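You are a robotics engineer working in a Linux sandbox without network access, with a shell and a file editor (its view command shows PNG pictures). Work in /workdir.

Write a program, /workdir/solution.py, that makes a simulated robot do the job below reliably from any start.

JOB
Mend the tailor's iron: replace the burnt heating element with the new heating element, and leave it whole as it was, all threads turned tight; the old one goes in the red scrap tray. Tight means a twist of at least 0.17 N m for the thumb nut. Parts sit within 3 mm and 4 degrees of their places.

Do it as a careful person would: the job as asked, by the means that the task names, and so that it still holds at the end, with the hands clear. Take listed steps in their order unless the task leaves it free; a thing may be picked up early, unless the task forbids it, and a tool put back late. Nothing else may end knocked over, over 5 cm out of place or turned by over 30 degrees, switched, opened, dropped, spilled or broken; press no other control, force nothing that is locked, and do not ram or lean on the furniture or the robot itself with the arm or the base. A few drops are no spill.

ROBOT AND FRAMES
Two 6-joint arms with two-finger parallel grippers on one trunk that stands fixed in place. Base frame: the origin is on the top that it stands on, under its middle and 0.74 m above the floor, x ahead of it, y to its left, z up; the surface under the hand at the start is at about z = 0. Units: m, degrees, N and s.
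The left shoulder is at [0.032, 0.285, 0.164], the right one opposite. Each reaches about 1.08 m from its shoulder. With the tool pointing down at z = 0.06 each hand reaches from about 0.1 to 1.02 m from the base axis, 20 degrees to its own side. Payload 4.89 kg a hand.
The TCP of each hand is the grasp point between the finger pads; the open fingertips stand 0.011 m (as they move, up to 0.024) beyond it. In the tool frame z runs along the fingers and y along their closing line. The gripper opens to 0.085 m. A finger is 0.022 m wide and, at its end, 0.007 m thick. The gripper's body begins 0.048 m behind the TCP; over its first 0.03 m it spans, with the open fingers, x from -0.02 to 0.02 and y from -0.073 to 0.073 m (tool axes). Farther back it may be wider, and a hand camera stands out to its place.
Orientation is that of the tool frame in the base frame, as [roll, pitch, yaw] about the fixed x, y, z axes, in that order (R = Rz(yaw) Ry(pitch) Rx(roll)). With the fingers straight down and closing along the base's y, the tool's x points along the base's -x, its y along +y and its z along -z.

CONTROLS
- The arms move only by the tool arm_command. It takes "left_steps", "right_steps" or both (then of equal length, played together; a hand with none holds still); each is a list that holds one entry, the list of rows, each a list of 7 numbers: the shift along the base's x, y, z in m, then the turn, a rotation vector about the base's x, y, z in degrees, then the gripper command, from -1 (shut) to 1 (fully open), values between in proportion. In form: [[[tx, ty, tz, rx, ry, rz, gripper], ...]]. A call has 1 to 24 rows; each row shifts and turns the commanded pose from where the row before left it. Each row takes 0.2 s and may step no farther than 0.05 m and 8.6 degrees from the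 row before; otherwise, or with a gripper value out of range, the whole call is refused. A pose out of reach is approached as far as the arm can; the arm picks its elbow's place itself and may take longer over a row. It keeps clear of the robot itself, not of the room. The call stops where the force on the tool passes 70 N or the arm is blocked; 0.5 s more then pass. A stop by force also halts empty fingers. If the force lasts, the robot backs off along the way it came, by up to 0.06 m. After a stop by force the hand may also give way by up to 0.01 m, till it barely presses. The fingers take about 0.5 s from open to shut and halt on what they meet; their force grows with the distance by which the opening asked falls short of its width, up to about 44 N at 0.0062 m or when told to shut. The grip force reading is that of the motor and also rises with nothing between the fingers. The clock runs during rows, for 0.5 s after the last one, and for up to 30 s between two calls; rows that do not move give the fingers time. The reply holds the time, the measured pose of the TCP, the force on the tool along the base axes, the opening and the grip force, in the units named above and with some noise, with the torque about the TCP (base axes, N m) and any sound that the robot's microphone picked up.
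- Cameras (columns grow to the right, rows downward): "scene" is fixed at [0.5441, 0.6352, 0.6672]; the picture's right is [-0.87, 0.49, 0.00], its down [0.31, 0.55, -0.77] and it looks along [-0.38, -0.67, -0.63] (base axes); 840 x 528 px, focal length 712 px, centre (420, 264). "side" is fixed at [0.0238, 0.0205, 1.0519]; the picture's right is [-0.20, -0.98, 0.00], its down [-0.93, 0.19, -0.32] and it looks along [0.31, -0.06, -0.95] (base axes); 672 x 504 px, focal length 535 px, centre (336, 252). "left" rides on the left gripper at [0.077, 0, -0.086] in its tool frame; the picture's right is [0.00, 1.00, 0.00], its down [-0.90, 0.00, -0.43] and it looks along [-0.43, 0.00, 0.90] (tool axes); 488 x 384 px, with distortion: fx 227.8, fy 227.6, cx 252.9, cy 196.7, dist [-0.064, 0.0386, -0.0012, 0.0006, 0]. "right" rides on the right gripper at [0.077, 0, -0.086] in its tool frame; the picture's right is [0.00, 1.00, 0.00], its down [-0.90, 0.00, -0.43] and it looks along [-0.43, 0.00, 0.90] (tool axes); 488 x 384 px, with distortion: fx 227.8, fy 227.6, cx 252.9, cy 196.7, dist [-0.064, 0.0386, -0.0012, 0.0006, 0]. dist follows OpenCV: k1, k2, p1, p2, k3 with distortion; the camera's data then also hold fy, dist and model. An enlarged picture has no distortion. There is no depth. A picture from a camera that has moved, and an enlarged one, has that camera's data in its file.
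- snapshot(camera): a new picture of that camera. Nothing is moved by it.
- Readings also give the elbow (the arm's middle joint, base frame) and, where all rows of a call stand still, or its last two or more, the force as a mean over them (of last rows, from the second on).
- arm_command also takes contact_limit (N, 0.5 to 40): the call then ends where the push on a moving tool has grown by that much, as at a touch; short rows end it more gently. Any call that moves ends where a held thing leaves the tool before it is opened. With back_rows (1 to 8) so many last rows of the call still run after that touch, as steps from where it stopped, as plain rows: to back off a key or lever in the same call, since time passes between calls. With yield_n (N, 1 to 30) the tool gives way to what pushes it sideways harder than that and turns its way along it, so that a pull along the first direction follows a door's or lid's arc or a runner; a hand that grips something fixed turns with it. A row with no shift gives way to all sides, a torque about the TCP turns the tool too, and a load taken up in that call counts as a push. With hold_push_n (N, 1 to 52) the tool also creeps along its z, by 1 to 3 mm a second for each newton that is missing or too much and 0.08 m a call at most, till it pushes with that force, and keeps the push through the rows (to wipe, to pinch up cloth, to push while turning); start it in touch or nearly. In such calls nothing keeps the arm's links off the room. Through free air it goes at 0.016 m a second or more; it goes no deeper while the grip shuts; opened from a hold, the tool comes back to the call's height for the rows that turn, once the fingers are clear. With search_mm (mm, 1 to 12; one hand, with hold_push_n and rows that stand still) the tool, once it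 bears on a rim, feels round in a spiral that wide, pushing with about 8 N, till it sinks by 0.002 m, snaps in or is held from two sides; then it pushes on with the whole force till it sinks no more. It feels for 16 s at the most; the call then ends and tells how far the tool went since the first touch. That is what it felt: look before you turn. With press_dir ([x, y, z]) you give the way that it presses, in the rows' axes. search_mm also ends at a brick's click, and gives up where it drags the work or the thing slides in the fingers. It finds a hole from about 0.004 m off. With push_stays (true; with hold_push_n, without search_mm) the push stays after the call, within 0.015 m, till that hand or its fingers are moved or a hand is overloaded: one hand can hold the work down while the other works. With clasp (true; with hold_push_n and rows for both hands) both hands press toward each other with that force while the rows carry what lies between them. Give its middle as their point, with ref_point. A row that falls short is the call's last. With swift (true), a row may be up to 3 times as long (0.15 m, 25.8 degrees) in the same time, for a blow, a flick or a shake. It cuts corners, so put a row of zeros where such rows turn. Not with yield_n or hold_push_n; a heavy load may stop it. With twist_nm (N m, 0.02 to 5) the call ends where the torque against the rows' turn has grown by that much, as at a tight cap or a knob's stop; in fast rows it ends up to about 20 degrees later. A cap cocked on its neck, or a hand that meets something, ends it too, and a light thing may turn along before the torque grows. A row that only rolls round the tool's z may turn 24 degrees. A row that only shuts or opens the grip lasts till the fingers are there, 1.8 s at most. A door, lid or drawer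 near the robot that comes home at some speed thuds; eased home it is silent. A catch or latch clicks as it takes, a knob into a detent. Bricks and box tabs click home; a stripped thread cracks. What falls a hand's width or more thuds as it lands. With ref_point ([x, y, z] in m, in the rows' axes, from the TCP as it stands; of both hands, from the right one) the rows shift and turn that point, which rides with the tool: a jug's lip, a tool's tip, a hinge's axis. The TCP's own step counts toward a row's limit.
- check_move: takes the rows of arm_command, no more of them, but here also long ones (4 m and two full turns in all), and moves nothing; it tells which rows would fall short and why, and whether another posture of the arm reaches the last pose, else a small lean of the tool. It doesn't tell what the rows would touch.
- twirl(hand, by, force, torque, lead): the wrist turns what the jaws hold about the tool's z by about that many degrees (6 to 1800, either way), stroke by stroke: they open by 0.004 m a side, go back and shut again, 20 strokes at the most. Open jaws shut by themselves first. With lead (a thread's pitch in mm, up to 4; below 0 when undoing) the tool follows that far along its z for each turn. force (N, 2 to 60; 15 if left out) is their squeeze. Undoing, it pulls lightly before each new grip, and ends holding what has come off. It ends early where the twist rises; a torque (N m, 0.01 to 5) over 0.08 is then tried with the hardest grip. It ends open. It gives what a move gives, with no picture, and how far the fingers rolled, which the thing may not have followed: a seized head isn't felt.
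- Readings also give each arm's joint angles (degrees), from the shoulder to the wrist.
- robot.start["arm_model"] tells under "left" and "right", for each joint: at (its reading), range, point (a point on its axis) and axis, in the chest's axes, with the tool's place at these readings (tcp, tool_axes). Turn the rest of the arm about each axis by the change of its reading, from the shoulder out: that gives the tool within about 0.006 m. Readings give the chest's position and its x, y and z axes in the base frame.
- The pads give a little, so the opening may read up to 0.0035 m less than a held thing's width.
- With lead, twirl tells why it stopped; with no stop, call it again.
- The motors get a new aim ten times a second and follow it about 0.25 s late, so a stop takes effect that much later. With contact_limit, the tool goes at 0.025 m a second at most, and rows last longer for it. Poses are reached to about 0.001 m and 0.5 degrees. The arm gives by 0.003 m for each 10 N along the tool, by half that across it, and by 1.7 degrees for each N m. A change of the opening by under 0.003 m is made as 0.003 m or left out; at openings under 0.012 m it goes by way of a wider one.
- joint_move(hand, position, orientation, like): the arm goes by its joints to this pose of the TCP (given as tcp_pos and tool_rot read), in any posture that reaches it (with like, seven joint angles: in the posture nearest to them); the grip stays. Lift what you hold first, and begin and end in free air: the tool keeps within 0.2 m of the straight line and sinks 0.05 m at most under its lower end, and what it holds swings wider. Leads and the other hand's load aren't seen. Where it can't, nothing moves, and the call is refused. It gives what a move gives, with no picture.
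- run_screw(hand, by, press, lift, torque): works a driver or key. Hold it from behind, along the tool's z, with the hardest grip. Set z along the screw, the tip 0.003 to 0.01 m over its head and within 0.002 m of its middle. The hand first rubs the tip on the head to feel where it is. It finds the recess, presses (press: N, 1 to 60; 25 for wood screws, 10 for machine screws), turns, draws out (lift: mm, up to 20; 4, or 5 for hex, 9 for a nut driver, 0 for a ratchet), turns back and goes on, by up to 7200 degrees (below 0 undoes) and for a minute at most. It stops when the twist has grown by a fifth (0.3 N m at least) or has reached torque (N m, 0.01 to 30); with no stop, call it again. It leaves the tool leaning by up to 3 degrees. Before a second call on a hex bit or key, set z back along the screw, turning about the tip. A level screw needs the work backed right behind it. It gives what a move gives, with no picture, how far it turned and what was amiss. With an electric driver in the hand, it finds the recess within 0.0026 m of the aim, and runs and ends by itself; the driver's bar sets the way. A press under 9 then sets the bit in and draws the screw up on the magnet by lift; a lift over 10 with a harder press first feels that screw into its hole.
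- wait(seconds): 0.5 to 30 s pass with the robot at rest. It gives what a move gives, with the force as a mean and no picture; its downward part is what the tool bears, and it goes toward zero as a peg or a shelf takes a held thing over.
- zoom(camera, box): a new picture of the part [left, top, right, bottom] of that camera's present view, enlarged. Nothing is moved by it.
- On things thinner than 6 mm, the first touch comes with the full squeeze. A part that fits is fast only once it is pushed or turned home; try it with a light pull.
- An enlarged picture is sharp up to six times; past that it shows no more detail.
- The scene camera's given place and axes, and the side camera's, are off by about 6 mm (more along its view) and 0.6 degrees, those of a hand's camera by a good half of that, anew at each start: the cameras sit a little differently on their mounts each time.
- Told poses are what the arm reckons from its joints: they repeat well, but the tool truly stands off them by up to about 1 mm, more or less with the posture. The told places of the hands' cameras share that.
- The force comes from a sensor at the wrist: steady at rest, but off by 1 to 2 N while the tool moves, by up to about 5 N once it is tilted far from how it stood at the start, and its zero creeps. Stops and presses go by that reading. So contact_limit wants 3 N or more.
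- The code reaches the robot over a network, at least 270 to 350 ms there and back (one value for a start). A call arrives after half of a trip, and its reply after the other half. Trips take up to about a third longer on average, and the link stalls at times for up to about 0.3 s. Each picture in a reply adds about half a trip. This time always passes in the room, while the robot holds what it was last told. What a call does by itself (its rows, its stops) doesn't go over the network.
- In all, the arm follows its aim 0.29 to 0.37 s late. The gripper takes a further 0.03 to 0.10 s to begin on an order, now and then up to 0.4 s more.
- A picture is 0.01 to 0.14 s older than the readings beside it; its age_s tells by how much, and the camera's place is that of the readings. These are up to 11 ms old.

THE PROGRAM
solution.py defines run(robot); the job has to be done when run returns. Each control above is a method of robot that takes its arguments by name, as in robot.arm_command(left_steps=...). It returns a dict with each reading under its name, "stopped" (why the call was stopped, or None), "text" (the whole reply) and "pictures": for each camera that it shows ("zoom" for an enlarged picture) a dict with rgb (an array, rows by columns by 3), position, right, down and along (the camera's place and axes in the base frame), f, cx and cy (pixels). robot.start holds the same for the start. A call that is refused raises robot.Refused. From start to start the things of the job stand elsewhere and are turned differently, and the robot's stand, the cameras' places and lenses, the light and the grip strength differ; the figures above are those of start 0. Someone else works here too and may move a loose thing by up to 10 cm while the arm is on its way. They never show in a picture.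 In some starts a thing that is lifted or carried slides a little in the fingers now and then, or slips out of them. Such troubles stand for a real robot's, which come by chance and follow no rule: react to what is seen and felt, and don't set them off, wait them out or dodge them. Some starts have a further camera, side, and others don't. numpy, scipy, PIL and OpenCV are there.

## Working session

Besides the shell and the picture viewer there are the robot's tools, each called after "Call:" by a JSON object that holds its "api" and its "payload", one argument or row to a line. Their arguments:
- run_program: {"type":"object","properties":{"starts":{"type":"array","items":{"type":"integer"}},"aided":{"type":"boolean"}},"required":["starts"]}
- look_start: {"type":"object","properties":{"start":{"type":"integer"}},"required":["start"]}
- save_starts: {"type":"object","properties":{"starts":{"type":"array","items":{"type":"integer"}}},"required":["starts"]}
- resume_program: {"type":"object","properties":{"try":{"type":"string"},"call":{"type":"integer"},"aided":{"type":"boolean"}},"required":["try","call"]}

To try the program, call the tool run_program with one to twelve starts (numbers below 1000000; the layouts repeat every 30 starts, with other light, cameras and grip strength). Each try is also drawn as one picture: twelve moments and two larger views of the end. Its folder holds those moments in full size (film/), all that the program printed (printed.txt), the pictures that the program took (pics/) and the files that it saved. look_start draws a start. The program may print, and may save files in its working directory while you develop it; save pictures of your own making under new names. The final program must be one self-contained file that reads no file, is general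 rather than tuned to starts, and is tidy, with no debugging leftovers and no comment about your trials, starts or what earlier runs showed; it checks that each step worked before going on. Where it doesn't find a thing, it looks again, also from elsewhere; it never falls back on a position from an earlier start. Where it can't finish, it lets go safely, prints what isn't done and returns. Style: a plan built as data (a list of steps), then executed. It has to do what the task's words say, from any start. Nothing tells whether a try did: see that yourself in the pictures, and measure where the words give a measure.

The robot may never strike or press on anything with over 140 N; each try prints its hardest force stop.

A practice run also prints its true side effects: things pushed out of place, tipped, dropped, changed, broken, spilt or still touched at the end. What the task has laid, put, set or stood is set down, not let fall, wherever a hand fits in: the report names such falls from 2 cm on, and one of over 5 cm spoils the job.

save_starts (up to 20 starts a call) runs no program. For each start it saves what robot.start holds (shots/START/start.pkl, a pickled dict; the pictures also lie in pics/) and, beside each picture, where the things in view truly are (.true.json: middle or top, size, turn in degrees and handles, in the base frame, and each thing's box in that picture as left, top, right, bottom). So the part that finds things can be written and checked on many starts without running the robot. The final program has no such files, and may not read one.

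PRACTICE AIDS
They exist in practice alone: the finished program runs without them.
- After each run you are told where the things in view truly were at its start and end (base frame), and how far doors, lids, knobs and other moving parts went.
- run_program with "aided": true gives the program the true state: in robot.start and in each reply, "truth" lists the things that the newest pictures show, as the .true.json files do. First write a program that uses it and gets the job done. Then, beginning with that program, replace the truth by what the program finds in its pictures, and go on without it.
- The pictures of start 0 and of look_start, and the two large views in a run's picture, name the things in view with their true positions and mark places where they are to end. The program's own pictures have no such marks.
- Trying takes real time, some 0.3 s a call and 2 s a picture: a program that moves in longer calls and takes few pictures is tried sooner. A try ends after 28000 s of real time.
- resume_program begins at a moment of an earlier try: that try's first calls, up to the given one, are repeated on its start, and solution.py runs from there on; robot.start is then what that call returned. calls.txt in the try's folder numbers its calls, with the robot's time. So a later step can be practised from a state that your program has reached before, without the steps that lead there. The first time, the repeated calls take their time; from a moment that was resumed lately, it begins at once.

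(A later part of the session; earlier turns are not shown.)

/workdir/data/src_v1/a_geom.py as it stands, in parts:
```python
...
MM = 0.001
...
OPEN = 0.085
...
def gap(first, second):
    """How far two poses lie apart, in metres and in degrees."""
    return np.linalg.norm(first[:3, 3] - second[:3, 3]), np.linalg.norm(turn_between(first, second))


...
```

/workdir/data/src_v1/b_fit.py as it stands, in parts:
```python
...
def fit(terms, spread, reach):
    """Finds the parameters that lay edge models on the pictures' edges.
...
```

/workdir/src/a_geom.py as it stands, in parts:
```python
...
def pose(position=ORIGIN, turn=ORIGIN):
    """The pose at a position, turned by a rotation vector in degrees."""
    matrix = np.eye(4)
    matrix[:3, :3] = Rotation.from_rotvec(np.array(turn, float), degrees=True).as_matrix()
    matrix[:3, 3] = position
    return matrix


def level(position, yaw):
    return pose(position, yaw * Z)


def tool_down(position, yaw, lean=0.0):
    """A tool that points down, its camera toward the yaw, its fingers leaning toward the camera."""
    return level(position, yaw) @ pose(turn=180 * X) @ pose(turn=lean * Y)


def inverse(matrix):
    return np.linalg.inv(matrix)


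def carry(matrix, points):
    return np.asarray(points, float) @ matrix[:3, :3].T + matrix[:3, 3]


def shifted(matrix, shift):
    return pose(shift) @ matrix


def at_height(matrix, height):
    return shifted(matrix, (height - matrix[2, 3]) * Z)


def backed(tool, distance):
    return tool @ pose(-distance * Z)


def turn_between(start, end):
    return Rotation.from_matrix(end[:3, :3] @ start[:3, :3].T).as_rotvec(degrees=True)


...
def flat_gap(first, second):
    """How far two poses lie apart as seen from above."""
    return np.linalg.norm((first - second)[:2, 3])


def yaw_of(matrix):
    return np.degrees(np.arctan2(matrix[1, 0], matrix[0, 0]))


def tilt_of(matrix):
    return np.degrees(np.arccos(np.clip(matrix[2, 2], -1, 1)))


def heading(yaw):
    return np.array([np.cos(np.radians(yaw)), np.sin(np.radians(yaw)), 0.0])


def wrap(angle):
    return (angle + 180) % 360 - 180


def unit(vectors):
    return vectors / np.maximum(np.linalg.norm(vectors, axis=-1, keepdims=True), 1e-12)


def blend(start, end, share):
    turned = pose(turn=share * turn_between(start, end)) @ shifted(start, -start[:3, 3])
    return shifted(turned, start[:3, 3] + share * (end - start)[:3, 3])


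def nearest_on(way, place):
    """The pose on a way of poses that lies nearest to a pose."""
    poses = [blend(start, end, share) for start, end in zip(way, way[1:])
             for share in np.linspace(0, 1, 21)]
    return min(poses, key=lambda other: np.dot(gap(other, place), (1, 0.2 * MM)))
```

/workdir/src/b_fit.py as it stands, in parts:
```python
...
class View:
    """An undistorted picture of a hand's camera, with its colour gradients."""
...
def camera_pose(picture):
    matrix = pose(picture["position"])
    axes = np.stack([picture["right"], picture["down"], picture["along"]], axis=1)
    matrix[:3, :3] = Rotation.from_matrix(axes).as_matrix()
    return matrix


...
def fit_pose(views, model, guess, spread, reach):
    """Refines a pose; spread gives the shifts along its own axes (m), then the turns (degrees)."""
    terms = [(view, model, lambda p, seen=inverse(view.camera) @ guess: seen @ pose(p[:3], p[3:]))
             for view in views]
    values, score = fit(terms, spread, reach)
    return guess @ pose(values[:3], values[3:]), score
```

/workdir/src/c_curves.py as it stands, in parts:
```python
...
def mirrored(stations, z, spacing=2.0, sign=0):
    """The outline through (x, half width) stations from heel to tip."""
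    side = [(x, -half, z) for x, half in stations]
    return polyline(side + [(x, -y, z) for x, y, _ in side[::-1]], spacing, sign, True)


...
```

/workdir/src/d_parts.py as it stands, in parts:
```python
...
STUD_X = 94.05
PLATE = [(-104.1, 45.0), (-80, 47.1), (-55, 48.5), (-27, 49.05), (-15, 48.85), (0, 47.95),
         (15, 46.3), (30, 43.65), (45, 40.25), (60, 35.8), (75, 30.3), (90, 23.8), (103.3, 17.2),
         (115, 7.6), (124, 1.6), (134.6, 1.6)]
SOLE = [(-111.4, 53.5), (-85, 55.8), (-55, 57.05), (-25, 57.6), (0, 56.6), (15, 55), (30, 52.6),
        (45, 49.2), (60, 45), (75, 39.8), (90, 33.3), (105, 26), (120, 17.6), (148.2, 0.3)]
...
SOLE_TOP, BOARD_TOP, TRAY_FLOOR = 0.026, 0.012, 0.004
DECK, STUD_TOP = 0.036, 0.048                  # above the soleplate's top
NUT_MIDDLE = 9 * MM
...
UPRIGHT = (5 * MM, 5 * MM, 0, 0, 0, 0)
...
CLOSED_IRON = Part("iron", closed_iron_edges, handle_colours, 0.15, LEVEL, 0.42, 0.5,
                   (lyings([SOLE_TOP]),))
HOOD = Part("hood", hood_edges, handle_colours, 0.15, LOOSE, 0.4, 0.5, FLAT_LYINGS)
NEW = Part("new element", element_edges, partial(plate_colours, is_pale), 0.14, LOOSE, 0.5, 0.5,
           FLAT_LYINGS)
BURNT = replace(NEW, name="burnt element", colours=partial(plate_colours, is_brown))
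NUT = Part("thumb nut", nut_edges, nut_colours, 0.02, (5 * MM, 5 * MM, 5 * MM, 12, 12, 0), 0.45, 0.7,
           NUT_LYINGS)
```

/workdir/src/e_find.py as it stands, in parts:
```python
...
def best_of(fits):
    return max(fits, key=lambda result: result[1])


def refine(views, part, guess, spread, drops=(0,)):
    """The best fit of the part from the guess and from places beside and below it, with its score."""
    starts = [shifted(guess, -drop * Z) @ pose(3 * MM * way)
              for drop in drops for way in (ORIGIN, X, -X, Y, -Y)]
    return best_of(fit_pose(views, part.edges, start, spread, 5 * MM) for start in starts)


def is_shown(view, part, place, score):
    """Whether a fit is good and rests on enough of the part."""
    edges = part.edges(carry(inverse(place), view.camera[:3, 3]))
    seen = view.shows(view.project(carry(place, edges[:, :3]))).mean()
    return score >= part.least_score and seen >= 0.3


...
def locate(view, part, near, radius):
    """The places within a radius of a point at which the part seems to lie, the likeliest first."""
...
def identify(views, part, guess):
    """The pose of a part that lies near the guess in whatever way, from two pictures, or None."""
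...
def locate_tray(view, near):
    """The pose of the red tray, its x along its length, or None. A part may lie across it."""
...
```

```bash
cd /workdir
cat > src/f_hand.py <<'E'


# ------------------------------------------------------------------ the hands

class Trouble(Exception):
    """A step went wrong; it may be taken again."""


class Hand:
    """One arm with its gripper and its camera. aim is the commanded pose, tool the measured one."""

    SAFE_HEIGHT = 0.34

    def __init__(self, robot, side):
        self.robot, self.side = robot, side
        self.outward = 1 if side == "left" else -1
        self.base = np.array(robot.start["arm_model"][side]["point"][0]) * (X + Y)
        self.read(robot.start)
        self.aim, self.opening, self.grip = self.tool, OPEN, None
        self.lens = robot.start["pictures"][side]
        self.mount = inverse(self.tool) @ camera_pose(self.lens)
        self.lens_fix, self.table_colour = np.eye(4), None

    def read(self, reply):
        self.tool = pose(reply[f"{self.side}_tcp_pos"])
        self.tool[:3, :3] = Rotation.from_euler("xyz", reply[f"{self.side}_tool_rot"], True).as_matrix()
        self.force = np.array(reply[f"{self.side}_force"])
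        self.width = reply[f"{self.side}_gripper_width"]

    def holds(self):
        return self.opening == 0 and self.width > 8 * MM

    def wrist_yaw(self, tool):
        """The tool's yaw, counted so that the wrist gets there without passing its stop."""
        offset = (tool[:3, 3] - self.base)[:2]
        slant = np.arcsin(min(0.133 / np.linalg.norm(offset), 1))
        middle = 180 + np.degrees(np.arctan2(offset[1], offset[0]) + self.outward * slant)
        return middle + wrap(yaw_of(tool) - middle)

    def line(self, start, end, stride=0.03, turn=7.5):
        """Poses on the straight way from start to end, at most a stride and a turn apart."""
        swing = self.wrist_yaw(end) - self.wrist_yaw(start)
        tilt = turn_between(start, level(ORIGIN, -swing) @ end)
        shift = end[:3, 3] - start[:3, 3]
        count = int(np.ceil(max(np.linalg.norm(shift) / stride,
                                np.hypot(swing, np.linalg.norm(tilt)) / turn, 1)))
        return [level(start[:3, 3] + share * shift, share * swing) @ pose(turn=share * tilt)
                @ shifted(start, -start[:3, 3]) for share in np.arange(1, count + 1) / count]

    def route(self, stops, **pace):
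        return [step for start, end in zip([self.aim, *stops], stops)
                for step in self.line(start, end, **pace)]

    def steps(self, poses, openings):
        rows = [[*(end[:3, 3] - start[:3, 3]), *turn_between(start, end), 2 * opening / OPEN - 1]
                for start, end, opening in zip([self.aim, *poses], poses, openings)]
        return {f"{self.side}_steps": [np.round(rows, 6).tolist()]}

    def follow(self, poses, openings=None, **limits):
        """Goes through the poses, one a row. Returns why it was stopped, or None."""
        openings = openings or [self.opening] * len(poses)
        for first in range(0, len(poses), 24):
            rows = slice(first, first + 24)
            reply = self.robot.arm_command(**self.steps(poses[rows], openings[rows]), **limits)
            self.read(reply)
            way, stopped = [self.aim, *poses[rows]], reply["stopped"] or ""
            self.aim, self.opening = self.tool, openings[rows][-1]
            if "left the tool" in stopped or (self.grip and not self.holds()):
                raise Trouble("the part is no longer between the fingers")
            if stopped:
                if "on the row's line" in stopped:
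                    self.aim = nearest_on(way, self.tool)
                return stopped
            if any("out of reach" in key for key in reply):
                raise Trouble(f"the {self.side} hand fell short of its place")
            self.aim = way[-1]
        return None

    def settle(self):
        """Brings the record of the aim toward the measured pose, so that it does not drift."""
        self.aim = blend(self.aim, self.tool, 0.4 if gap(self.aim, self.tool)[0] < 3 * MM else 1)

    def go(self, *stops, opening=None):
        """Moves through free air, by way of the stops."""
        self.opening = self.opening if opening is None else opening
        stopped = self.follow(self.route(stops))
        if stopped:
            raise Trouble(f"the {self.side} hand met something: {stopped}")
        self.settle()

    def way_to(self, target):
        """The stops that lead to a pose over the top of what stands on the table."""
        height = max(self.aim[2, 3], target[2, 3])
        if flat_gap(self.aim, target) > 0.12:
            height = max(height, self.SAFE_HEIGHT)
        return [at_height(self.aim, height), at_height(target, height), target]

    def travel(self, target, opening=OPEN):
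        self.go(*self.way_to(target), opening=opening)

    def hover(self, position, yaw, lean=0.0):
        """Takes the camera toward a place, as near as the trunk, the wall and the arm's reach allow."""
        position = np.array([np.clip(position[0], 0.16, 0.58), *position[1:]])
        offset = (position - self.base) * (X + Y)
        position += unit(offset) * max(0.26 - np.linalg.norm(offset), 0)
        with suppress(Trouble):
            self.travel(tool_down(position, yaw, lean))

    def feel(self, stops, force, stride=5 * MM):
        """Moves by way of the stops till it touches something. Returns whether it did."""
        return bool(self.follow(self.route(stops, stride=stride), contact_limit=force))

    def set_opening(self, opening):
        self.follow([self.aim] * 2, [opening] * 2)

    def reaches(self, stops):
        way = self.route(stops, stride=0.12, turn=45)
        way = way[::-(len(way) // 24 + 1)][::-1]
        return "fall short" not in self.robot.check_move(
            **self.steps(way, [self.opening] * len(way)))["text"]

    def look(self, point=None, radius=0.0):
        """A picture of all that the camera sees, or of a ball around a point."""
        size = np.array(self.lens["rgb"].shape[1::-1])
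        middle, half = size / 2, size / 2
        if point is not None:
            seen = carry(inverse(self.tool @ self.mount), point)
            half = half * np.clip(self.lens["f"] * radius / seen[2] / half[1], 1 / 6, 1)
            middle = [self.lens["cx"], self.lens["cy"]] + self.lens["f"] * seen[:2] / seen[2]
            middle = np.clip(middle, half, size - half)
        box = [round(float(edge)) for edge in (*(middle - half), *(middle + half))]
        reply = self.robot.zoom(camera=self.side, box=box)
        return View(reply["pictures"]["zoom"], self.lens_fix, self.width, self.table_colour)

    def overlook(self, point):
        """A wide picture of the table around a point."""
        closeness = np.clip((0.45 - np.linalg.norm((point - self.base)[:2])) / 0.2, 0, 1)
        self.hover((point[0] + 0.12 * closeness, point[1], 0.37), 180, 15 * closeness)
        return self.look()

    def withdraw(self):
        self.travel(tool_down(self.base + (0.35, 0, 0.42), 180))
E
cat > src/g_bench.py <<'E'


# ------------------------------------------------------------------ the bench and basic skills

CARRY_HEIGHT = SOLE_TOP + STUD_TOP + 15 * MM   # of a carried part's underside
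HOVER = 0.152                                  # a TCP height that clears the iron's handle
STANDOFF = 0.1                                 # how far the hand stands back before and after a grip
FINGERTIPS = 23 * MM                           # beyond the TCP
LANE = 0.07                                    # beyond this, across the iron, the leaflet may stand


@dataclass(eq=False)
class Thing:
    part: Part
    side: str                        # the hand that fits it
    seat: np.ndarray                 # where it belongs, in the iron's frame
    place: np.ndarray = None         # where it was last seen or held
    home: np.ndarray = None          # where it is set aside
    tried: list = field(default_factory=list)   # the tool's poses at earlier grips on it


@dataclass(frozen=True)
class Grip:
    thing: Thing
    tool: np.ndarray                 # the tool's pose in the part's frame
    width: float
    room: float                      # how much wider the fingers open to come and go


class Bench:
    """The two hands and what is known of where things are."""

    def __init__(self, robot):
        self.hands = {side: Hand(robot, side) for side in ("left", "right")}
        self.things = {"heel nut": Thing(NUT, "left", level((-STUD_X * MM, 0, DECK), 180)),
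                       "tip nut": Thing(NUT, "right", level((STUD_X * MM, 0, DECK), 0)),
                       "hood": Thing(HOOD, "left", pose()),
                       "burnt element": Thing(BURNT, "left", pose()),
                       "new element": Thing(NEW, "right", pose())}
        self.working = self.iron = self.tray = None
        self.attempt = 0

    def use(self, side):
        """The hand of that side, with the other one out of its way."""
        if self.working != side:
            self.hands["left" if side == "right" else "right"].withdraw()
            self.working = side
        return self.hands[side]

    def hand_near(self, point):
        return self.use("left" if point[1] >= (0 if self.iron is None else self.iron[1, 3]) else "right")

    def spot(self, along, across, height, yaw=0):
        """A level pose at a place given in the iron's frame, at a height over the table."""
        return at_height(self.iron @ level((along, across, 0), yaw), height)

    def local(self, place):
        """How far along and across the iron a pose lies."""
        return carry(inverse(self.iron), place[:3, 3])[:2]

    def seat(self, thing):
        return self.iron @ thing.seat

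    def other_nut(self, nut):
        return next(other for other in self.things.values() if other.part is NUT and other is not nut)

    def overlooks(self, near):
        """Yields a hand, its wide picture and the point under it: at a place, then all around it."""
        near = near[:3, 3] * (X + Y) + 0.04 * min(self.attempt, 1) * heading(140 * self.attempt)
        for x, y in sorted(product((0, 1, -1), (0, 1, -1, 2, -2)), key=lambda step: np.hypot(*step)):
            point = near + 0.17 * np.array([x, y, 0])
            if 0.05 < point[0] < 0.7:
                hand = self.hand_near(point)
                yield hand, hand.overlook(point), point


def grip_on(thing, tip_height, width, room, yaw=0.0, lean=0.0):
    """A grip with the fingertips at a height over the part's underside."""
    tips = tip_height + 11 * MM * np.sin(np.radians(abs(lean)))
    return Grip(thing, backed(tool_down(tips * Z, yaw, lean), FINGERTIPS), width, room)


def inspect(hand, part, guess, spread=None, drops=(0,)):
    """The exact pose of a part from where the hand is, or None if it is not near the guess."""
    view = hand.look(carry(guess, 0.012 * Z), part.radius * 0.8 + 8 * MM)
    place, score = refine([view], part, guess, spread or part.spread, drops)
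    return place if is_shown(view, part, place, score) else None


def way_down(hand, tool):
    """The stops that lead to above a grip, and those that lead down into it."""
    back = backed(tool, STANDOFF)
    return hand.way_to(at_height(back, max(back[2, 3], HOVER))), [back, tool]


def reach_down(hand, grip, place):
    """Comes down till the open fingers are on both sides of the part."""
    over, down = way_down(hand, place @ grip.tool)
    hand.go(*over, opening=grip.width + grip.room)
    if hand.feel(down, 5):
        raise Trouble(f"the fingers met something beside the {grip.thing.part.name}")


def take(hand, grip, place):
    reach_down(hand, grip, place)
    hand.set_opening(0)
    if not -6 * MM < hand.width - grip.width < 4 * MM:
        raise Trouble(f"the fingers did not shut on the {grip.thing.part.name}")
    hand.grip = grip


def held_place(hand):
    return hand.tool @ inverse(hand.grip.tool)


def bring(hand, places, force=10, stride=0.018):
    """Carries the held part by way of the given poses, feeling for anything in its way."""
    if hand.feel([place @ hand.grip.tool for place in places], force, stride):
        raise Trouble(f"the {hand.grip.thing.part.name} met something on its way")
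    hand.settle()


def lift(hand, height):
    bring(hand, [at_height(hand.aim @ inverse(hand.grip.tool), height)], 14, 4 * MM)


def way_over(bench, start, goal, height):
    """The poses by which a part goes to above a goal: along the lane, and turning only at the end."""
    stops = [start, goal]
    if flat_gap(start, goal) > 0.15:
        stops[1:1] = [bench.spot(along, min(across, LANE), 0) for along, across in map(bench.local, stops)]
    return [at_height(place, height) for place in
            [*(shifted(start, (stop - start)[:3, 3]) for stop in stops), goal]]


def measure_grip(hand, spread=(3 * MM, 3 * MM, 4 * MM, 4, 4, 3)):
    """Sets the grip right by where the camera sees the held part, which may have slid down."""
    part = hand.grip.thing.part
    place = inspect(hand, part, held_place(hand), spread, (0, 6 * MM, 12 * MM))
    if place is None:
        raise Trouble(f"the {part.name} is not seen in the hand")
    hand.grip = replace(hand.grip, tool=inverse(place) @ hand.tool)


def let_go(hand):
    grip = hand.grip
    grip.thing.place, hand.grip = held_place(hand), None
    hand.set_opening(grip.width + grip.room)
    hand.go(shifted(hand.aim, STANDOFF * Z))


def set_down(hand, place):
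    """Lowers the held part, which hovers over a place, till it bears on something, and lets go."""
    tool = place @ hand.grip.tool
    if not (hand.feel([shifted(tool, 14 * MM * Z)], 4, 4 * MM)
            or hand.feel([shifted(tool, -12 * MM * Z)], 3, 1.5 * MM)):
        raise Trouble(f"nothing is felt under the {hand.grip.thing.part.name}")
    let_go(hand)


def recover(hand):
    """Puts down what the fingers still hold, right where it is, and lifts the hand clear."""
    if hand.grip:
        hand.grip.thing.place, hand.grip = held_place(hand), None
    with suppress(Trouble):
        hand.set_opening(hand.opening)
        if hand.holds():
            hand.feel([at_height(hand.aim, 0.01)], 4, 2 * MM)
    if hand.holds():
        hand.set_opening(min(hand.width + 10 * MM, OPEN))
    hand.go(at_height(hand.aim, max(hand.aim[2, 3], 0.22)))
E
cat > src/h_nuts.py <<'E'


# ------------------------------------------------------------------ room for the hand near a nut
# Blocks are rows of (x from, x to, |y| from, |y| to, top) in millimetres.

def blocks_under(outline, margin, top):
    xs, halves = np.array(outline).T
    return [(x, x + 8, -99, np.interp(x + 4, xs, halves) + margin, top) for x in np.arange(xs[0], xs[-1], 8)]


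IRON_BLOCKS = np.array([
    (-999, 999, -999, 999, 0), (-999, 999, 420, 999, 999),                   # table and wall
    (-133, 163, -99, 75, 12), (-130, -112, -99, 40, 23), (-90, -27, 57, 72, 23),
    (60, 87, 44, 62, 23), (148, 163, -99, 20, 23),                           # board and cradle
    (-128, -104, -99, 20, 52), (-60, 60, -99, 15, 125),                      # socket and handle
    (-97, -91, -99, 3, 74), (91, 97, -99, 3, 74),                            # studs
    *blocks_under(SOLE, 0, 34), *blocks_under(PLATE, 4, 62)])
TRAY_BLOCKS = np.array([(-145, 145, -99, 75, 4), (-145, 145, 69, 75, 28),
                        (-145, -139, -99, 75, 28), (139, 145, -99, 75, 28)])
NUT_BLOCKS = np.array([(-12, 12, -99, 12, 20)])


@cache
def hand_points(half):
    """Points of the fingers, links, body, wrist and camera in the tool's frame, at half an opening."""
    boxes = [((-11, 11), (half, half + 7.5), (-12, 23)), ((-14, 14), (half, half + 28), (-48, -12)),
             ((-20, 20), (0, half + 45), (-75, -48)), ((-55, 55), (0, 55), (-280, -110)),
             ((60, 100), (0, 22), (-105, -65))]
    points = np.array([point for box in boxes for point in product(*(np.linspace(*ends, 4) for ends in box))])
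    return np.vstack([points, points * (1, -1, 1)]) * MM


def clearance(bench, grip, place):
    """How many millimetres the open hand keeps from all around a nut; heights count double."""
    points = carry(place @ grip.tool, hand_points(round((grip.width + grip.room) / 2 / MM)))
    _, across, height = carry(at_height(inverse(bench.iron), 0), points).T
    least = np.min(max(bench.local(place)[1] + 0.018, 0.115) + 0.51 * height - across) / MM   # leaflet
    for frame, blocks in ((bench.spot(0, 0, 0), IRON_BLOCKS), (bench.tray, TRAY_BLOCKS),
                          (pose(bench.other_nut(grip.thing).place[:3, 3]), NUT_BLOCKS)):
        x, y, z = carry(inverse(frame), points).T[..., None] / MM
        x0, x1, y0, y1, top = blocks.T
        least = min(least, np.max([x0 - x, x - x1, y0 - abs(y), abs(y) - y1, 2 * (z - top)], axis=0).min())
    return least


# ------------------------------------------------------------------ the thumb nuts

SWING = 90                  # degrees a stroke; the handle leaves no room for more
RISE = 1 * MM * SWING / 360
NUT_WIDTH, NUT_HEIGHT, NUT_ROOM = 0.024, 0.018, 8 * MM
NUT_CARRY, OVER_HANDLE = 0.095, 0.14
SNUG, FIRM = 0.21, 0.32     # N m


def nut_grip(nut):
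    return grip_on(nut, 3.5 * MM, NUT_WIDTH, NUT_ROOM)


def examine(bench, guess):
    """The pose of a nut near the guess, however it lies, from two close pictures; or None."""
    hand, (along, across) = bench.hand_near(guess[:3, 3]), bench.local(guess)
    outward = yaw_of(bench.iron) + np.degrees(np.arctan2(across, along - np.clip(along, -0.06, 0.06)))
    height = 0.31 if across > 0.11 and along > -0.3 else HOVER
    views = []
    for yaw in (outward - 70, outward + 70):
        hand.hover((*guess[:2, 3], height), yaw)
        views.append(hand.look(guess[:3, 3], 0.04))
    return identify(views, NUT, guess)


def nut_guesses(bench, nut):
    if nut.place[2, 3] < SOLE_TOP + STUD_TOP:
        yield nut.place
    for hand, _, point in bench.overlooks(nut.place):
        places = locate(hand.look(point, 0.15), NUT, pose(point), 0.12)
        yield from [place for place in places if flat_gap(place, bench.other_nut(nut).place) > 0.018][:3]


def find_nut(bench, nut):
    for guess in nut_guesses(bench, nut):
        place = examine(bench, guess)
        if place is not None and flat_gap(place, bench.other_nut(nut).place) > 0.012:
            nut.place = place
            return
    raise Trouble("the thumb nut is nowhere to be seen")


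def is_at(nut, place, slack):
    """Whether the nut stands upright within a slack of a place, or on the stud above it."""
    return (tilt_of(nut.place) < 20 and flat_gap(nut.place, place) < slack
            and -4 * MM < (nut.place - place)[2, 3] < 9 * MM)


def nut_way(bench, start, goal):
    alongs = [bench.local(place)[0] for place in (start, goal)]
    height = OVER_HANDLE if min(alongs) < 0.085 and max(alongs) > -0.085 else NUT_CARRY
    return way_over(bench, start, goal, height + NUT_MIDDLE * (1 - start[2, 2]))


def move_held_nut(bench, hand, goal):
    way = nut_way(bench, hand.aim @ inverse(hand.grip.tool), goal)
    lift(hand, way[0][2, 3])
    bring(hand, way)


def nut_goal(bench, grip, side, lean):
    """Where a nut is put: at its home, or as nearly upright as the left hand can turn it."""
    nut = grip.thing
    spot, leans = nut.home, [lean]
    if side == "left" and tilt_of(nut.place) > 20:
        spot, leans = bench.things["hood"].home, range(0, 61, 10)
    lying = min((tool_down(ORIGIN, yaw_of(spot), lean) @ inverse(grip.tool) for lean in leans),
                key=lambda lying: tilt_of(lying) // 5)
    return shifted(lying, spot[:3, 3] + 0.01 * Z - carry(lying, NUT_MIDDLE * Z))


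def nut_moves(bench, nut, side):
    """Yields ways to take a loose nut and put it down again, as (cost, grip, goal)."""
    middle, axis = carry(nut.place, NUT_MIDDLE * Z), nut.place[:3, 2]
    bearing = np.degrees(np.arctan2(axis[1], axis[0]))
    for yaw, lean, depth, aside in product(range(0, 360, 15), (0, 20, -25), (5.5, 1, -4.5), (0, 6, -6)):
        tool = backed(tool_down(middle, bearing + yaw, lean) @ pose((aside * MM, 0, depth * MM)), FINGERTIPS)
        skew = min(abs(tool[:3, 1] @ axis), 1)
        if skew * (1 - skew) < 0.2:
            width = NUT_WIDTH * np.sqrt(1 - skew ** 2) + NUT_HEIGHT * skew
            grip = Grip(nut, inverse(nut.place) @ tool, width, NUT_ROOM)
            goal = nut_goal(bench, grip, side, lean)
            cramped = 5 - min(clearance(bench, grip, nut.place), 5)
            repeats = sum(np.all(np.less(gap(tool, other), (7 * MM, 20))) for other in nut.tried)
            yield (2 * cramped + 8 * repeats + 30 * skew * (1 - skew) + tilt_of(goal) / 15
                   + abs(lean) / 20 + abs(aside) / 5 - depth / 4), grip, goal


def take_loose_nut(bench, nut):
    """Takes the nut by the best grip that a hand can reach. Returns the hand and the goal."""
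    for side in sorted(bench.hands, key=lambda side: tilt_of(nut.place) < 20 and side != nut.side):
        hand = bench.use(side)
        for _, grip, goal in sorted(nut_moves(bench, nut, side), key=lambda move: move[0])[:60]:
            over, down = way_down(hand, nut.place @ grip.tool)
            onward = [place @ grip.tool for place in (*nut_way(bench, nut.place, goal), goal)]
            if hand.reaches(over + down + onward):
                nut.tried.append(down[-1])
                take(hand, grip, nut.place)
                return hand, goal
    raise Trouble("the thumb nut lies out of reach")


def rolled(tool, angle):
    """The tool turned about its axis, anticlockwise as seen from above."""
    return tool @ pose(turn=-angle * Z)


def roll(tool, angle, rows):
    return [rolled(tool, angle * row / rows) for row in range(1, rows + 1)]


def regrip(hand, tool, press=0.0):
    """Opens, rolls back to the given pose, grips the nut again and presses it down a little."""
    back = roll(hand.aim, wrap(yaw_of(tool) - yaw_of(hand.aim)), 5)
    hand.follow([hand.aim, *back, tool, tool, shifted(tool, -press * Z)], [NUT_WIDTH + NUT_ROOM] * 7 + [0, 0])


def pull(hand, distance, before=()):
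    """The downward force on the hand, after the given poses and a rise by a distance."""
    start = before[-1] if before else hand.aim
    hand.follow([*before] + [shifted(start, distance * Z)] * 3)
    return -hand.force[2]


def take_on_stud(bench, nut, height):
    """Grips the nut on its stud as if its foot stood at a height. Returns the hand and its pose."""
    hand, place = bench.use(nut.side), level((*nut.place[:2, 3], height), yaw_of(bench.seat(nut)))
    take(hand, nut_grip(nut), place)
    return hand, place @ hand.grip.tool


def unscrew(bench, nut):
    """Undoes the nut stroke by stroke till a light pull lifts it. Returns the hand that holds it."""
    hand, tool = take_on_stud(bench, nut, max(nut.place[2, 3], SOLE_TOP + DECK))
    regrip(hand, tool)
    at_rest = pull(hand, 0)
    for stroke in range(45):
        regrip(hand, rolled(shifted(tool, stroke * RISE * Z), -SWING / 2))
        held_back = pull(hand, 1.5 * MM + RISE, roll(hand.aim, SWING, 4)) - at_rest
        if held_back < 1.2 and pull(hand, 2 * MM) - at_rest < 2.5:
            return hand
    raise Trouble("the thumb nut does not come off")


def turn_in(hand, tool, twist):
    """Makes a stroke of tightening. Returns whether the nut withstood the twist."""
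    regrip(hand, rolled(tool, SWING / 2), 0.7 * MM)
    return bool(hand.follow(roll(hand.aim, -SWING, 15), twist_nm=twist))


def screw_tight(bench, nut):
    """Turns the nut down till it is snug, then firm, and proves that it withstands a twist."""
    hand, tool = take_on_stud(bench, nut, SOLE_TOP + DECK)
    for _ in range(45):
        if turn_in(hand, tool, SNUG):
            turn_in(hand, tool, FIRM)
            if turn_in(hand, tool, SNUG):
                let_go(hand)
                return
    raise Trouble("the thumb nut does not get tight")


def park_nut(bench, nut):
    """Moves a nut that has just been seen, from its stud or from anywhere, till it stands at home."""
    for _ in range(6):
        if is_at(nut, nut.home, 6 * MM):
            return
        if is_at(nut, bench.seat(nut), 4 * MM):
            hand, goal = unscrew(bench, nut), nut.home
        else:
            hand, goal = take_loose_nut(bench, nut)
        move_held_nut(bench, hand, goal)
        set_down(hand, goal)
        find_nut(bench, nut)
    raise Trouble("the thumb nut does not come to stand upright")


def find_stud(hand, seat):
    """The seat of a nut, set right by a close look at its stud."""
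    view = hand.look(carry(seat, 0.01 * Z), 0.012)
    place, score = best_of(fit_pose([view], stud_edges, seat @ pose((x * MM, y * MM, 0)), UPRIGHT, 1.2 * MM)
                           for x, y in product(range(-3, 4), repeat=2))
    if score < 0.4:
        raise Trouble("the stud is not seen")
    return place


def put_on_stud(bench, nut):
    """Takes the nut from its home and sets it over the plain end of its stud."""
    hand, seat = bench.use(nut.side), bench.seat(nut)
    take(hand, nut_grip(nut), level((*nut.place[:2, 3], nut.home[2, 3]), yaw_of(nut.home)))
    move_held_nut(bench, hand, seat)
    for aside in (0, 1.2, -1.2):
        measure_grip(hand, (2 * MM, 1 * MM, 3 * MM, 0, 0, 0))
        bring(hand, [at_height(seat, NUT_CARRY)])
        goal = find_stud(hand, seat) @ pose(aside * MM * X)
        measure_grip(hand, (2 * MM, 1 * MM, 3 * MM, 0, 0, 0))
        bring(hand, [at_height(goal, NUT_CARRY), shifted(goal, 16 * MM * Z)], 4, 3 * MM)
        hand.feel([goal @ hand.grip.tool], 3, 1 * MM)
        if held_place(hand)[2, 3] < SOLE_TOP + STUD_TOP - 3 * MM:
            let_go(hand)
            return
        lift(hand, NUT_CARRY)
    move_held_nut(bench, hand, nut.home)
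    set_down(hand, nut.home)
    raise Trouble("the thumb nut does not go over its stud")
E
cat > src/i_steps.py <<'E'


# ------------------------------------------------------------------ hood and elements

def find_part(bench, thing):
    for _, view, point in bench.overlooks(thing.place):
        places = locate(view, thing.part, shifted(thing.place, (point - thing.place[:3, 3]) * (X + Y)), 0.25,
                        [thing.place])
        if places:
            thing.place = places[0]
            return
    raise Trouble(f"the {thing.part.name} is nowhere to be seen")


def grips_on(thing):
    """The hood is taken by its handle, an element by the ends or the sides of its terminal block."""
    if thing.part is HOOD:
        return [grip_on(thing, 0.06, 0.028, 0.024, yaw, lean) for lean, yaw in product((0, 15), (180, 0))]
    return [grip_on(thing, 6 * MM, 0.036 if yaw % 180 else 0.022, 0.018, yaw, lean)
            for lean, yaw in product((0, 15, 30), (-90, 90, 0, 180))]


def part_way(bench, start, goal):
    return way_over(bench, level(start[:3, 3], yaw_of(start)), goal, CARRY_HEIGHT)


def choose_grip(bench, thing, goal):
    """Finds the part and a grip that takes it to the goal, with the camera away from the leaflet."""
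    find_part(bench, thing)
    hand = bench.use(thing.side)
    for grip in sorted(grips_on(thing), key=lambda grip: (thing.place @ grip.tool)[0, 0] > 0.3):
        over, down = way_down(hand, thing.place @ grip.tool)
        onward = [place @ grip.tool for place in (*part_way(bench, thing.place, goal), goal)]
        if hand.reaches(over + down + onward):
            return hand, grip
    raise Trouble(f"the {thing.part.name} lies out of reach")


def pick_up(hand, grip):
    """Looks at the part from close by, takes it and lifts it clear of the studs."""
    thing = grip.thing
    for _ in range(3):
        hand.travel(backed(thing.place @ grip.tool, STANDOFF), grip.width + grip.room)
        guess, place = thing.place, inspect(hand, thing.part, thing.place)
        if place is None:
            break
        thing.place = place
        if gap(place, guess)[0] < 6 * MM:
            take(hand, grip, place)
            lift(hand, CARRY_HEIGHT + thing.part.radius * np.linalg.norm(place[2, :2]))
            measure_grip(hand)
            return
    raise Trouble(f"the {thing.part.name} is not where it was")


def put_aside(bench, hand):
    """Sets the held part down at its home."""
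    thing = hand.grip.thing
    bring(hand, part_way(bench, held_place(hand), thing.home))
    measure_grip(hand)
    bring(hand, [at_height(thing.home, CARRY_HEIGHT)])
    set_down(hand, thing.home)
    place = inspect(hand, thing.part, thing.home)
    if place is None:
        raise Trouble(f"the {thing.part.name} is not where it was put")
    thing.place = place


def measure_studs(bench, hand, grip):
    """Sets the iron's pose right, as seen from where the hand will bring a part to it."""
    hand.travel(at_height(bench.iron @ grip.tool, 0.19))
    views = [hand.look(bench.iron[:3, 3], 0.12)]
    iron, score = fit_pose(views, sole_edges, bench.iron, (3 * MM, 3 * MM, 0, 0, 0, 1.5), 5 * MM)
    if score > 0.5:
        bench.iron = iron


def press_home(bench, hand):
    """Lowers the held part till it bears on something. Returns how far above its seat it is seen."""
    hand.feel([shifted(bench.iron, -7 * MM * Z) @ hand.grip.tool], 8, 2 * MM)
    measure_grip(hand)
    return held_place(hand)[2, 3] - SOLE_TOP


def wiggle(hand):
    middle = shifted(hand.aim, -1 * MM * Z)
    hand.follow([shifted(middle, 3 * MM * way) for way in (X, -X, Y, -Y, ORIGIN) for _ in range(3)])


def lower_on_studs(bench, hand):
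    """Lowers the held part, which hovers over the iron, onto the studs. Returns whether it is home."""
    for _ in range(3):
        measure_grip(hand)
        bring(hand, [at_height(bench.iron, height) for height in (CARRY_HEIGHT, CARRY_HEIGHT - 8 * MM)])
        short = press_home(bench, hand)
        for _ in range(2):
            if 1 * MM < short < 0.03:
                wiggle(hand)
                short = press_home(bench, hand)
        if short < 3 * MM:
            return True
        lift(hand, CARRY_HEIGHT)
    return False


def is_in_tray(bench, thing):
    """Looks at the tray and the element, and tells whether the one lies within the other."""
    find_tray(bench)
    find_part(bench, thing)
    outline = carry(inverse(bench.tray) @ thing.place, mirrored(PLATE, 0)[:, :3])
    return np.all(np.abs(outline) < (0.147, 0.077, 0.025))


# ------------------------------------------------------------------ the steps

def clear_hands(bench):
    for hand in bench.hands.values():
        hand.withdraw()


def find_iron(bench):
    for _, view, point in bench.overlooks(pose((0.28, 0, 0))):
        for iron in locate(view, CLOSED_IRON, pose(point), 0.3):
            bench.iron = level((*iron[:2, 3], SOLE_TOP), yaw_of(iron))
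            return
    raise Trouble("the iron is nowhere to be seen")


def calibrate(bench, nut):
    """Finds how a hand's camera truly sits, by rolling it about that hand's nut at two heights."""
    hand, seat = bench.use(nut.side), bench.seat(nut)
    hand.table_colour = hand.overlook(seat[:3, 3]).table_colour
    views = []
    for height, yaws, radius in ((0.30, (-85, 0, 85), 0.11), (HOVER, (85, 0, -85), 0.06)):
        for yaw in yaws:
            hand.hover((*seat[:2, 3], height), yaw_of(seat) + yaw + 5 * bench.attempt)
            views.append(hand.look(carry(seat, -0.4 * radius * X), radius))
    lens_fix, iron, score = np.eye(4), bench.iron, 0.0
    for reach in (9 * MM, 4 * MM):
        terms = [(view, CLOSED_IRON.edges, lambda p, view=view: inverse(
            view.told @ lens_fix @ pose(p[:3], p[3:6])) @ iron @ pose(p[6:9], p[9:])) for view in views]
        values, score = fit(terms, [4 * MM] * 3 + [0.4] * 3 + [5 * MM, 5 * MM, 0, 0.1, 0.1, 2], reach)
        lens_fix, iron = lens_fix @ pose(values[:3], values[3:6]), iron @ pose(values[6:9], values[9:])
    if score < CLOSED_IRON.least_score:
        find_iron(bench)
        raise Trouble(f"the {nut.side} camera's pictures of the iron do not agree")
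    hand.lens_fix, bench.iron = lens_fix, level(iron[:3, 3], yaw_of(iron))


def find_tray(bench):
    for _, view, point in bench.overlooks(bench.spot(-0.26, 0.05, 0)):
        tray = locate_tray(view, point)
        if tray is not None:
            bench.tray = tray
            return
    raise Trouble("the scrap tray is nowhere to be seen")


def choose_homes(bench):
    """Notes where the parts are now, and picks free places to set the nuts and the hood aside."""
    for thing in bench.things.values():
        thing.place = bench.spot(0.3, 0.02, 0) if thing.part is NEW else bench.seat(thing)
    spots_left = [bench.spot(-0.16, 0, 0, 180), bench.spot(0.132, 0.055, BOARD_TOP, -90),
                  bench.spot(0.132, -0.055, BOARD_TOP, 90)]
    for nut in (bench.things["tip nut"], bench.things["heel nut"]):
        spots_left.sort(key=lambda spot: (clearance(bench, nut_grip(nut), spot) < 3,
                                          round(flat_gap(spot, nut.place), 1)))
        nut.home = spots_left.pop(0)
    bench.things["hood"].home = bench.spot(-0.38, np.clip(bench.local(bench.tray)[1] + 0.235, 0.28, 0.35), 0)


def remove_nut(bench, nut):
    find_nut(bench, nut)
    park_nut(bench, nut)


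def remove_part(bench, thing):
    hand, grip = choose_grip(bench, thing, thing.home)
    pick_up(hand, grip)
    put_aside(bench, hand)


def scrap(bench, thing):
    find_tray(bench)
    thing.home = (level((*bench.tray[:2, 3], TRAY_FLOOR), 180 + wrap(2 * yaw_of(bench.tray)) / 2)
                  @ pose(-15 * MM * X))
    remove_part(bench, thing)
    if not is_in_tray(bench, thing):
        raise Trouble(f"the {thing.part.name} does not lie within the tray")


def keep_scrapped(bench, thing):
    if not is_in_tray(bench, thing):
        scrap(bench, thing)


def fit_part(bench, thing):
    hand, grip = choose_grip(bench, thing, bench.iron)
    thing.home = thing.place if thing.home is None else thing.home
    if flat_gap(thing.place, bench.iron) > 0.15:
        measure_studs(bench, hand, grip)
    pick_up(hand, grip)
    bring(hand, part_way(bench, held_place(hand), bench.iron))
    if not lower_on_studs(bench, hand):
        put_aside(bench, hand)
        raise Trouble(f"the {thing.part.name} does not go over the studs")
    let_go(hand)
    place = inspect(hand, thing.part, bench.iron)
    if place is None or np.any(np.greater(gap(place, bench.iron), (3 * MM, 3))):
        raise Trouble(f"the {thing.part.name} does not lie on its seat")


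def fit_nut(bench, nut):
    find_nut(bench, nut)
    if not is_at(nut, bench.seat(nut), 4 * MM):
        park_nut(bench, nut)
        put_on_stud(bench, nut)
        find_nut(bench, nut)
    if not is_at(nut, bench.seat(nut), 4 * MM):
        raise Trouble("the thumb nut did not stay on its stud")
    screw_tight(bench, nut)
    find_nut(bench, nut)
    if nut.place[2, 3] > SOLE_TOP + DECK + 2 * MM:
        park_nut(bench, nut)
        raise Trouble("the thumb nut jammed before it was down")


PLAN = [
    ("make room to look", clear_hands),
    ("find the iron", find_iron),
    ("calibrate the right camera", calibrate, "tip nut"),
    ("calibrate the left camera", calibrate, "heel nut"),
    ("find the scrap tray", find_tray),
    ("choose places for the parts", choose_homes),
    ("take off the heel nut", remove_nut, "heel nut"),
    ("take off the tip nut", remove_nut, "tip nut"),
    ("take off the hood", remove_part, "hood"),
    ("put the burnt element in the tray", scrap, "burnt element"),
    ("put in the new element", fit_part, "new element"),
    ("put on the hood", fit_part, "hood"),
    ("screw on the heel nut", fit_nut, "heel nut"),
    ("screw on the tip nut", fit_nut, "tip nut"),
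    ("see that the burnt element is still in the tray", keep_scrapped, "burnt element"),
    ("take the hands clear", clear_hands),
]
ATTEMPTS = 10


def perform(robot, bench, title, action, *names):
    """Takes a step, again and again if need be. Returns whether it worked."""
    for attempt in range(ATTEMPTS):
        bench.attempt = attempt
        try:
            action(bench, *(bench.things[name] for name in names))
            return True
        except (Trouble, robot.Refused) as trouble:
            print(f"{title}: {trouble}")
        if bench.working:
            with suppress(Trouble, robot.Refused):
                recover(bench.hands[bench.working])
    return False


def run(robot):
    bench = Bench(robot)
    for index, step in enumerate(PLAN):
        if not perform(robot, bench, *step):
            with suppress(Trouble, robot.Refused):
                clear_hands(bench)
            print("Not done:", "; ".join(title for title, *_ in PLAN[index:]))
            return
    print("The iron is mended.")
E
sed -n '/^def best_of/,$p' src/e_find.py
```

```text
def best_of(fits):
    return max(fits, key=lambda result: result[1])


def refine(views, part, guess, spread, drops=(0,)):
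    """The best fit of the part from the guess and from places beside and below it, with its score."""
    starts = [shifted(guess, -drop * Z) @ pose(3 * MM * way)
              for drop in drops for way in (ORIGIN, X, -X, Y, -Y)]
    return best_of(fit_pose(views, part.edges, start, spread, 5 * MM) for start in starts)


def is_shown(view, part, place, score):
    """Whether a fit is good and rests on enough of the part."""
    edges = part.edges(carry(inverse(place), view.camera[:3, 3]))
    seen = view.shows(view.project(carry(place, edges[:, :3]))).mean()
    return score >= part.least_score and seen >= 0.3


def has_colour(view, part, place):
    passed = shown = 0
    for tint, marks in part.colours(carry(inverse(place), view.camera[:3, 3])):
        if len(marks):
            passed += view.tinted(tint, carry(place, marks)[None]).sum()
            shown += view.shows(view.project(carry(place, marks))).sum()
    return passed >= part.least_colour * max(shown, 1)


def locate(view, part, near, radius):
    """The places within a radius of a point at which the part seems to lie, the likeliest first."""
    fits = [fit_pose([view], part.edges, guess, part.spread, 8 * MM)
            for guess in candidates([view], part, near, radius, 6)]
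    places = []
    for place, score in sorted(fits, key=lambda result: -result[1]):
        if (is_shown(view, part, place, score) and has_colour(view, part, place)
                and all(flat_gap(place, other) > 0.025 for other in places)):
            places.append(refine([view], part, place, part.spread)[0])
    return places


def identify(views, part, guess):
    """The pose of a part that lies near the guess in whatever way, from two pictures, or None."""
    guesses = [guess, *candidates(views, part, guess[:3, 3], 0.03, 2)]
    fits = [fit_pose(views, part.edges, start, part.spread, 6 * MM) for start in guesses]
    fits = [result for result in fits if all(has_colour(view, part, result[0]) for view in views)]
    if not fits:
        return None
    place, score = refine(views, part, best_of(fits)[0], part.spread)
    return place if all(is_shown(view, part, place, score) for view in views) else None


def locate_tray(view, near):
    """The pose of the red tray, its x along its length, or None. A part may lie across it."""
    cell = 1.5 * MM
    grid = square_grid(near, cell, 260)
    red = view.tinted(is_red, grid + 0.027 * Z).astype(np.uint8)
    red = cv2.morphologyEx(red, cv2.MORPH_OPEN, np.ones((3, 3)))
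    patches = cv2.findContours(red, cv2.RETR_EXTERNAL, cv2.CHAIN_APPROX_SIMPLE)[0]
    patches = sorted(patches, key=cv2.contourArea, reverse=True)[:4]
    for pair in combinations_with_replacement(patches, 2):
        centre, sides, angle = cv2.minAreaRect(np.vstack(pair))
        if np.allclose(np.sort(sides) * cell, (0.15, 0.29), atol=0.018):
            return level(grid[0, 0] + (*(np.array(centre) * cell), 0), angle + 90 * (sides[1] > sides[0]))
    return None
```

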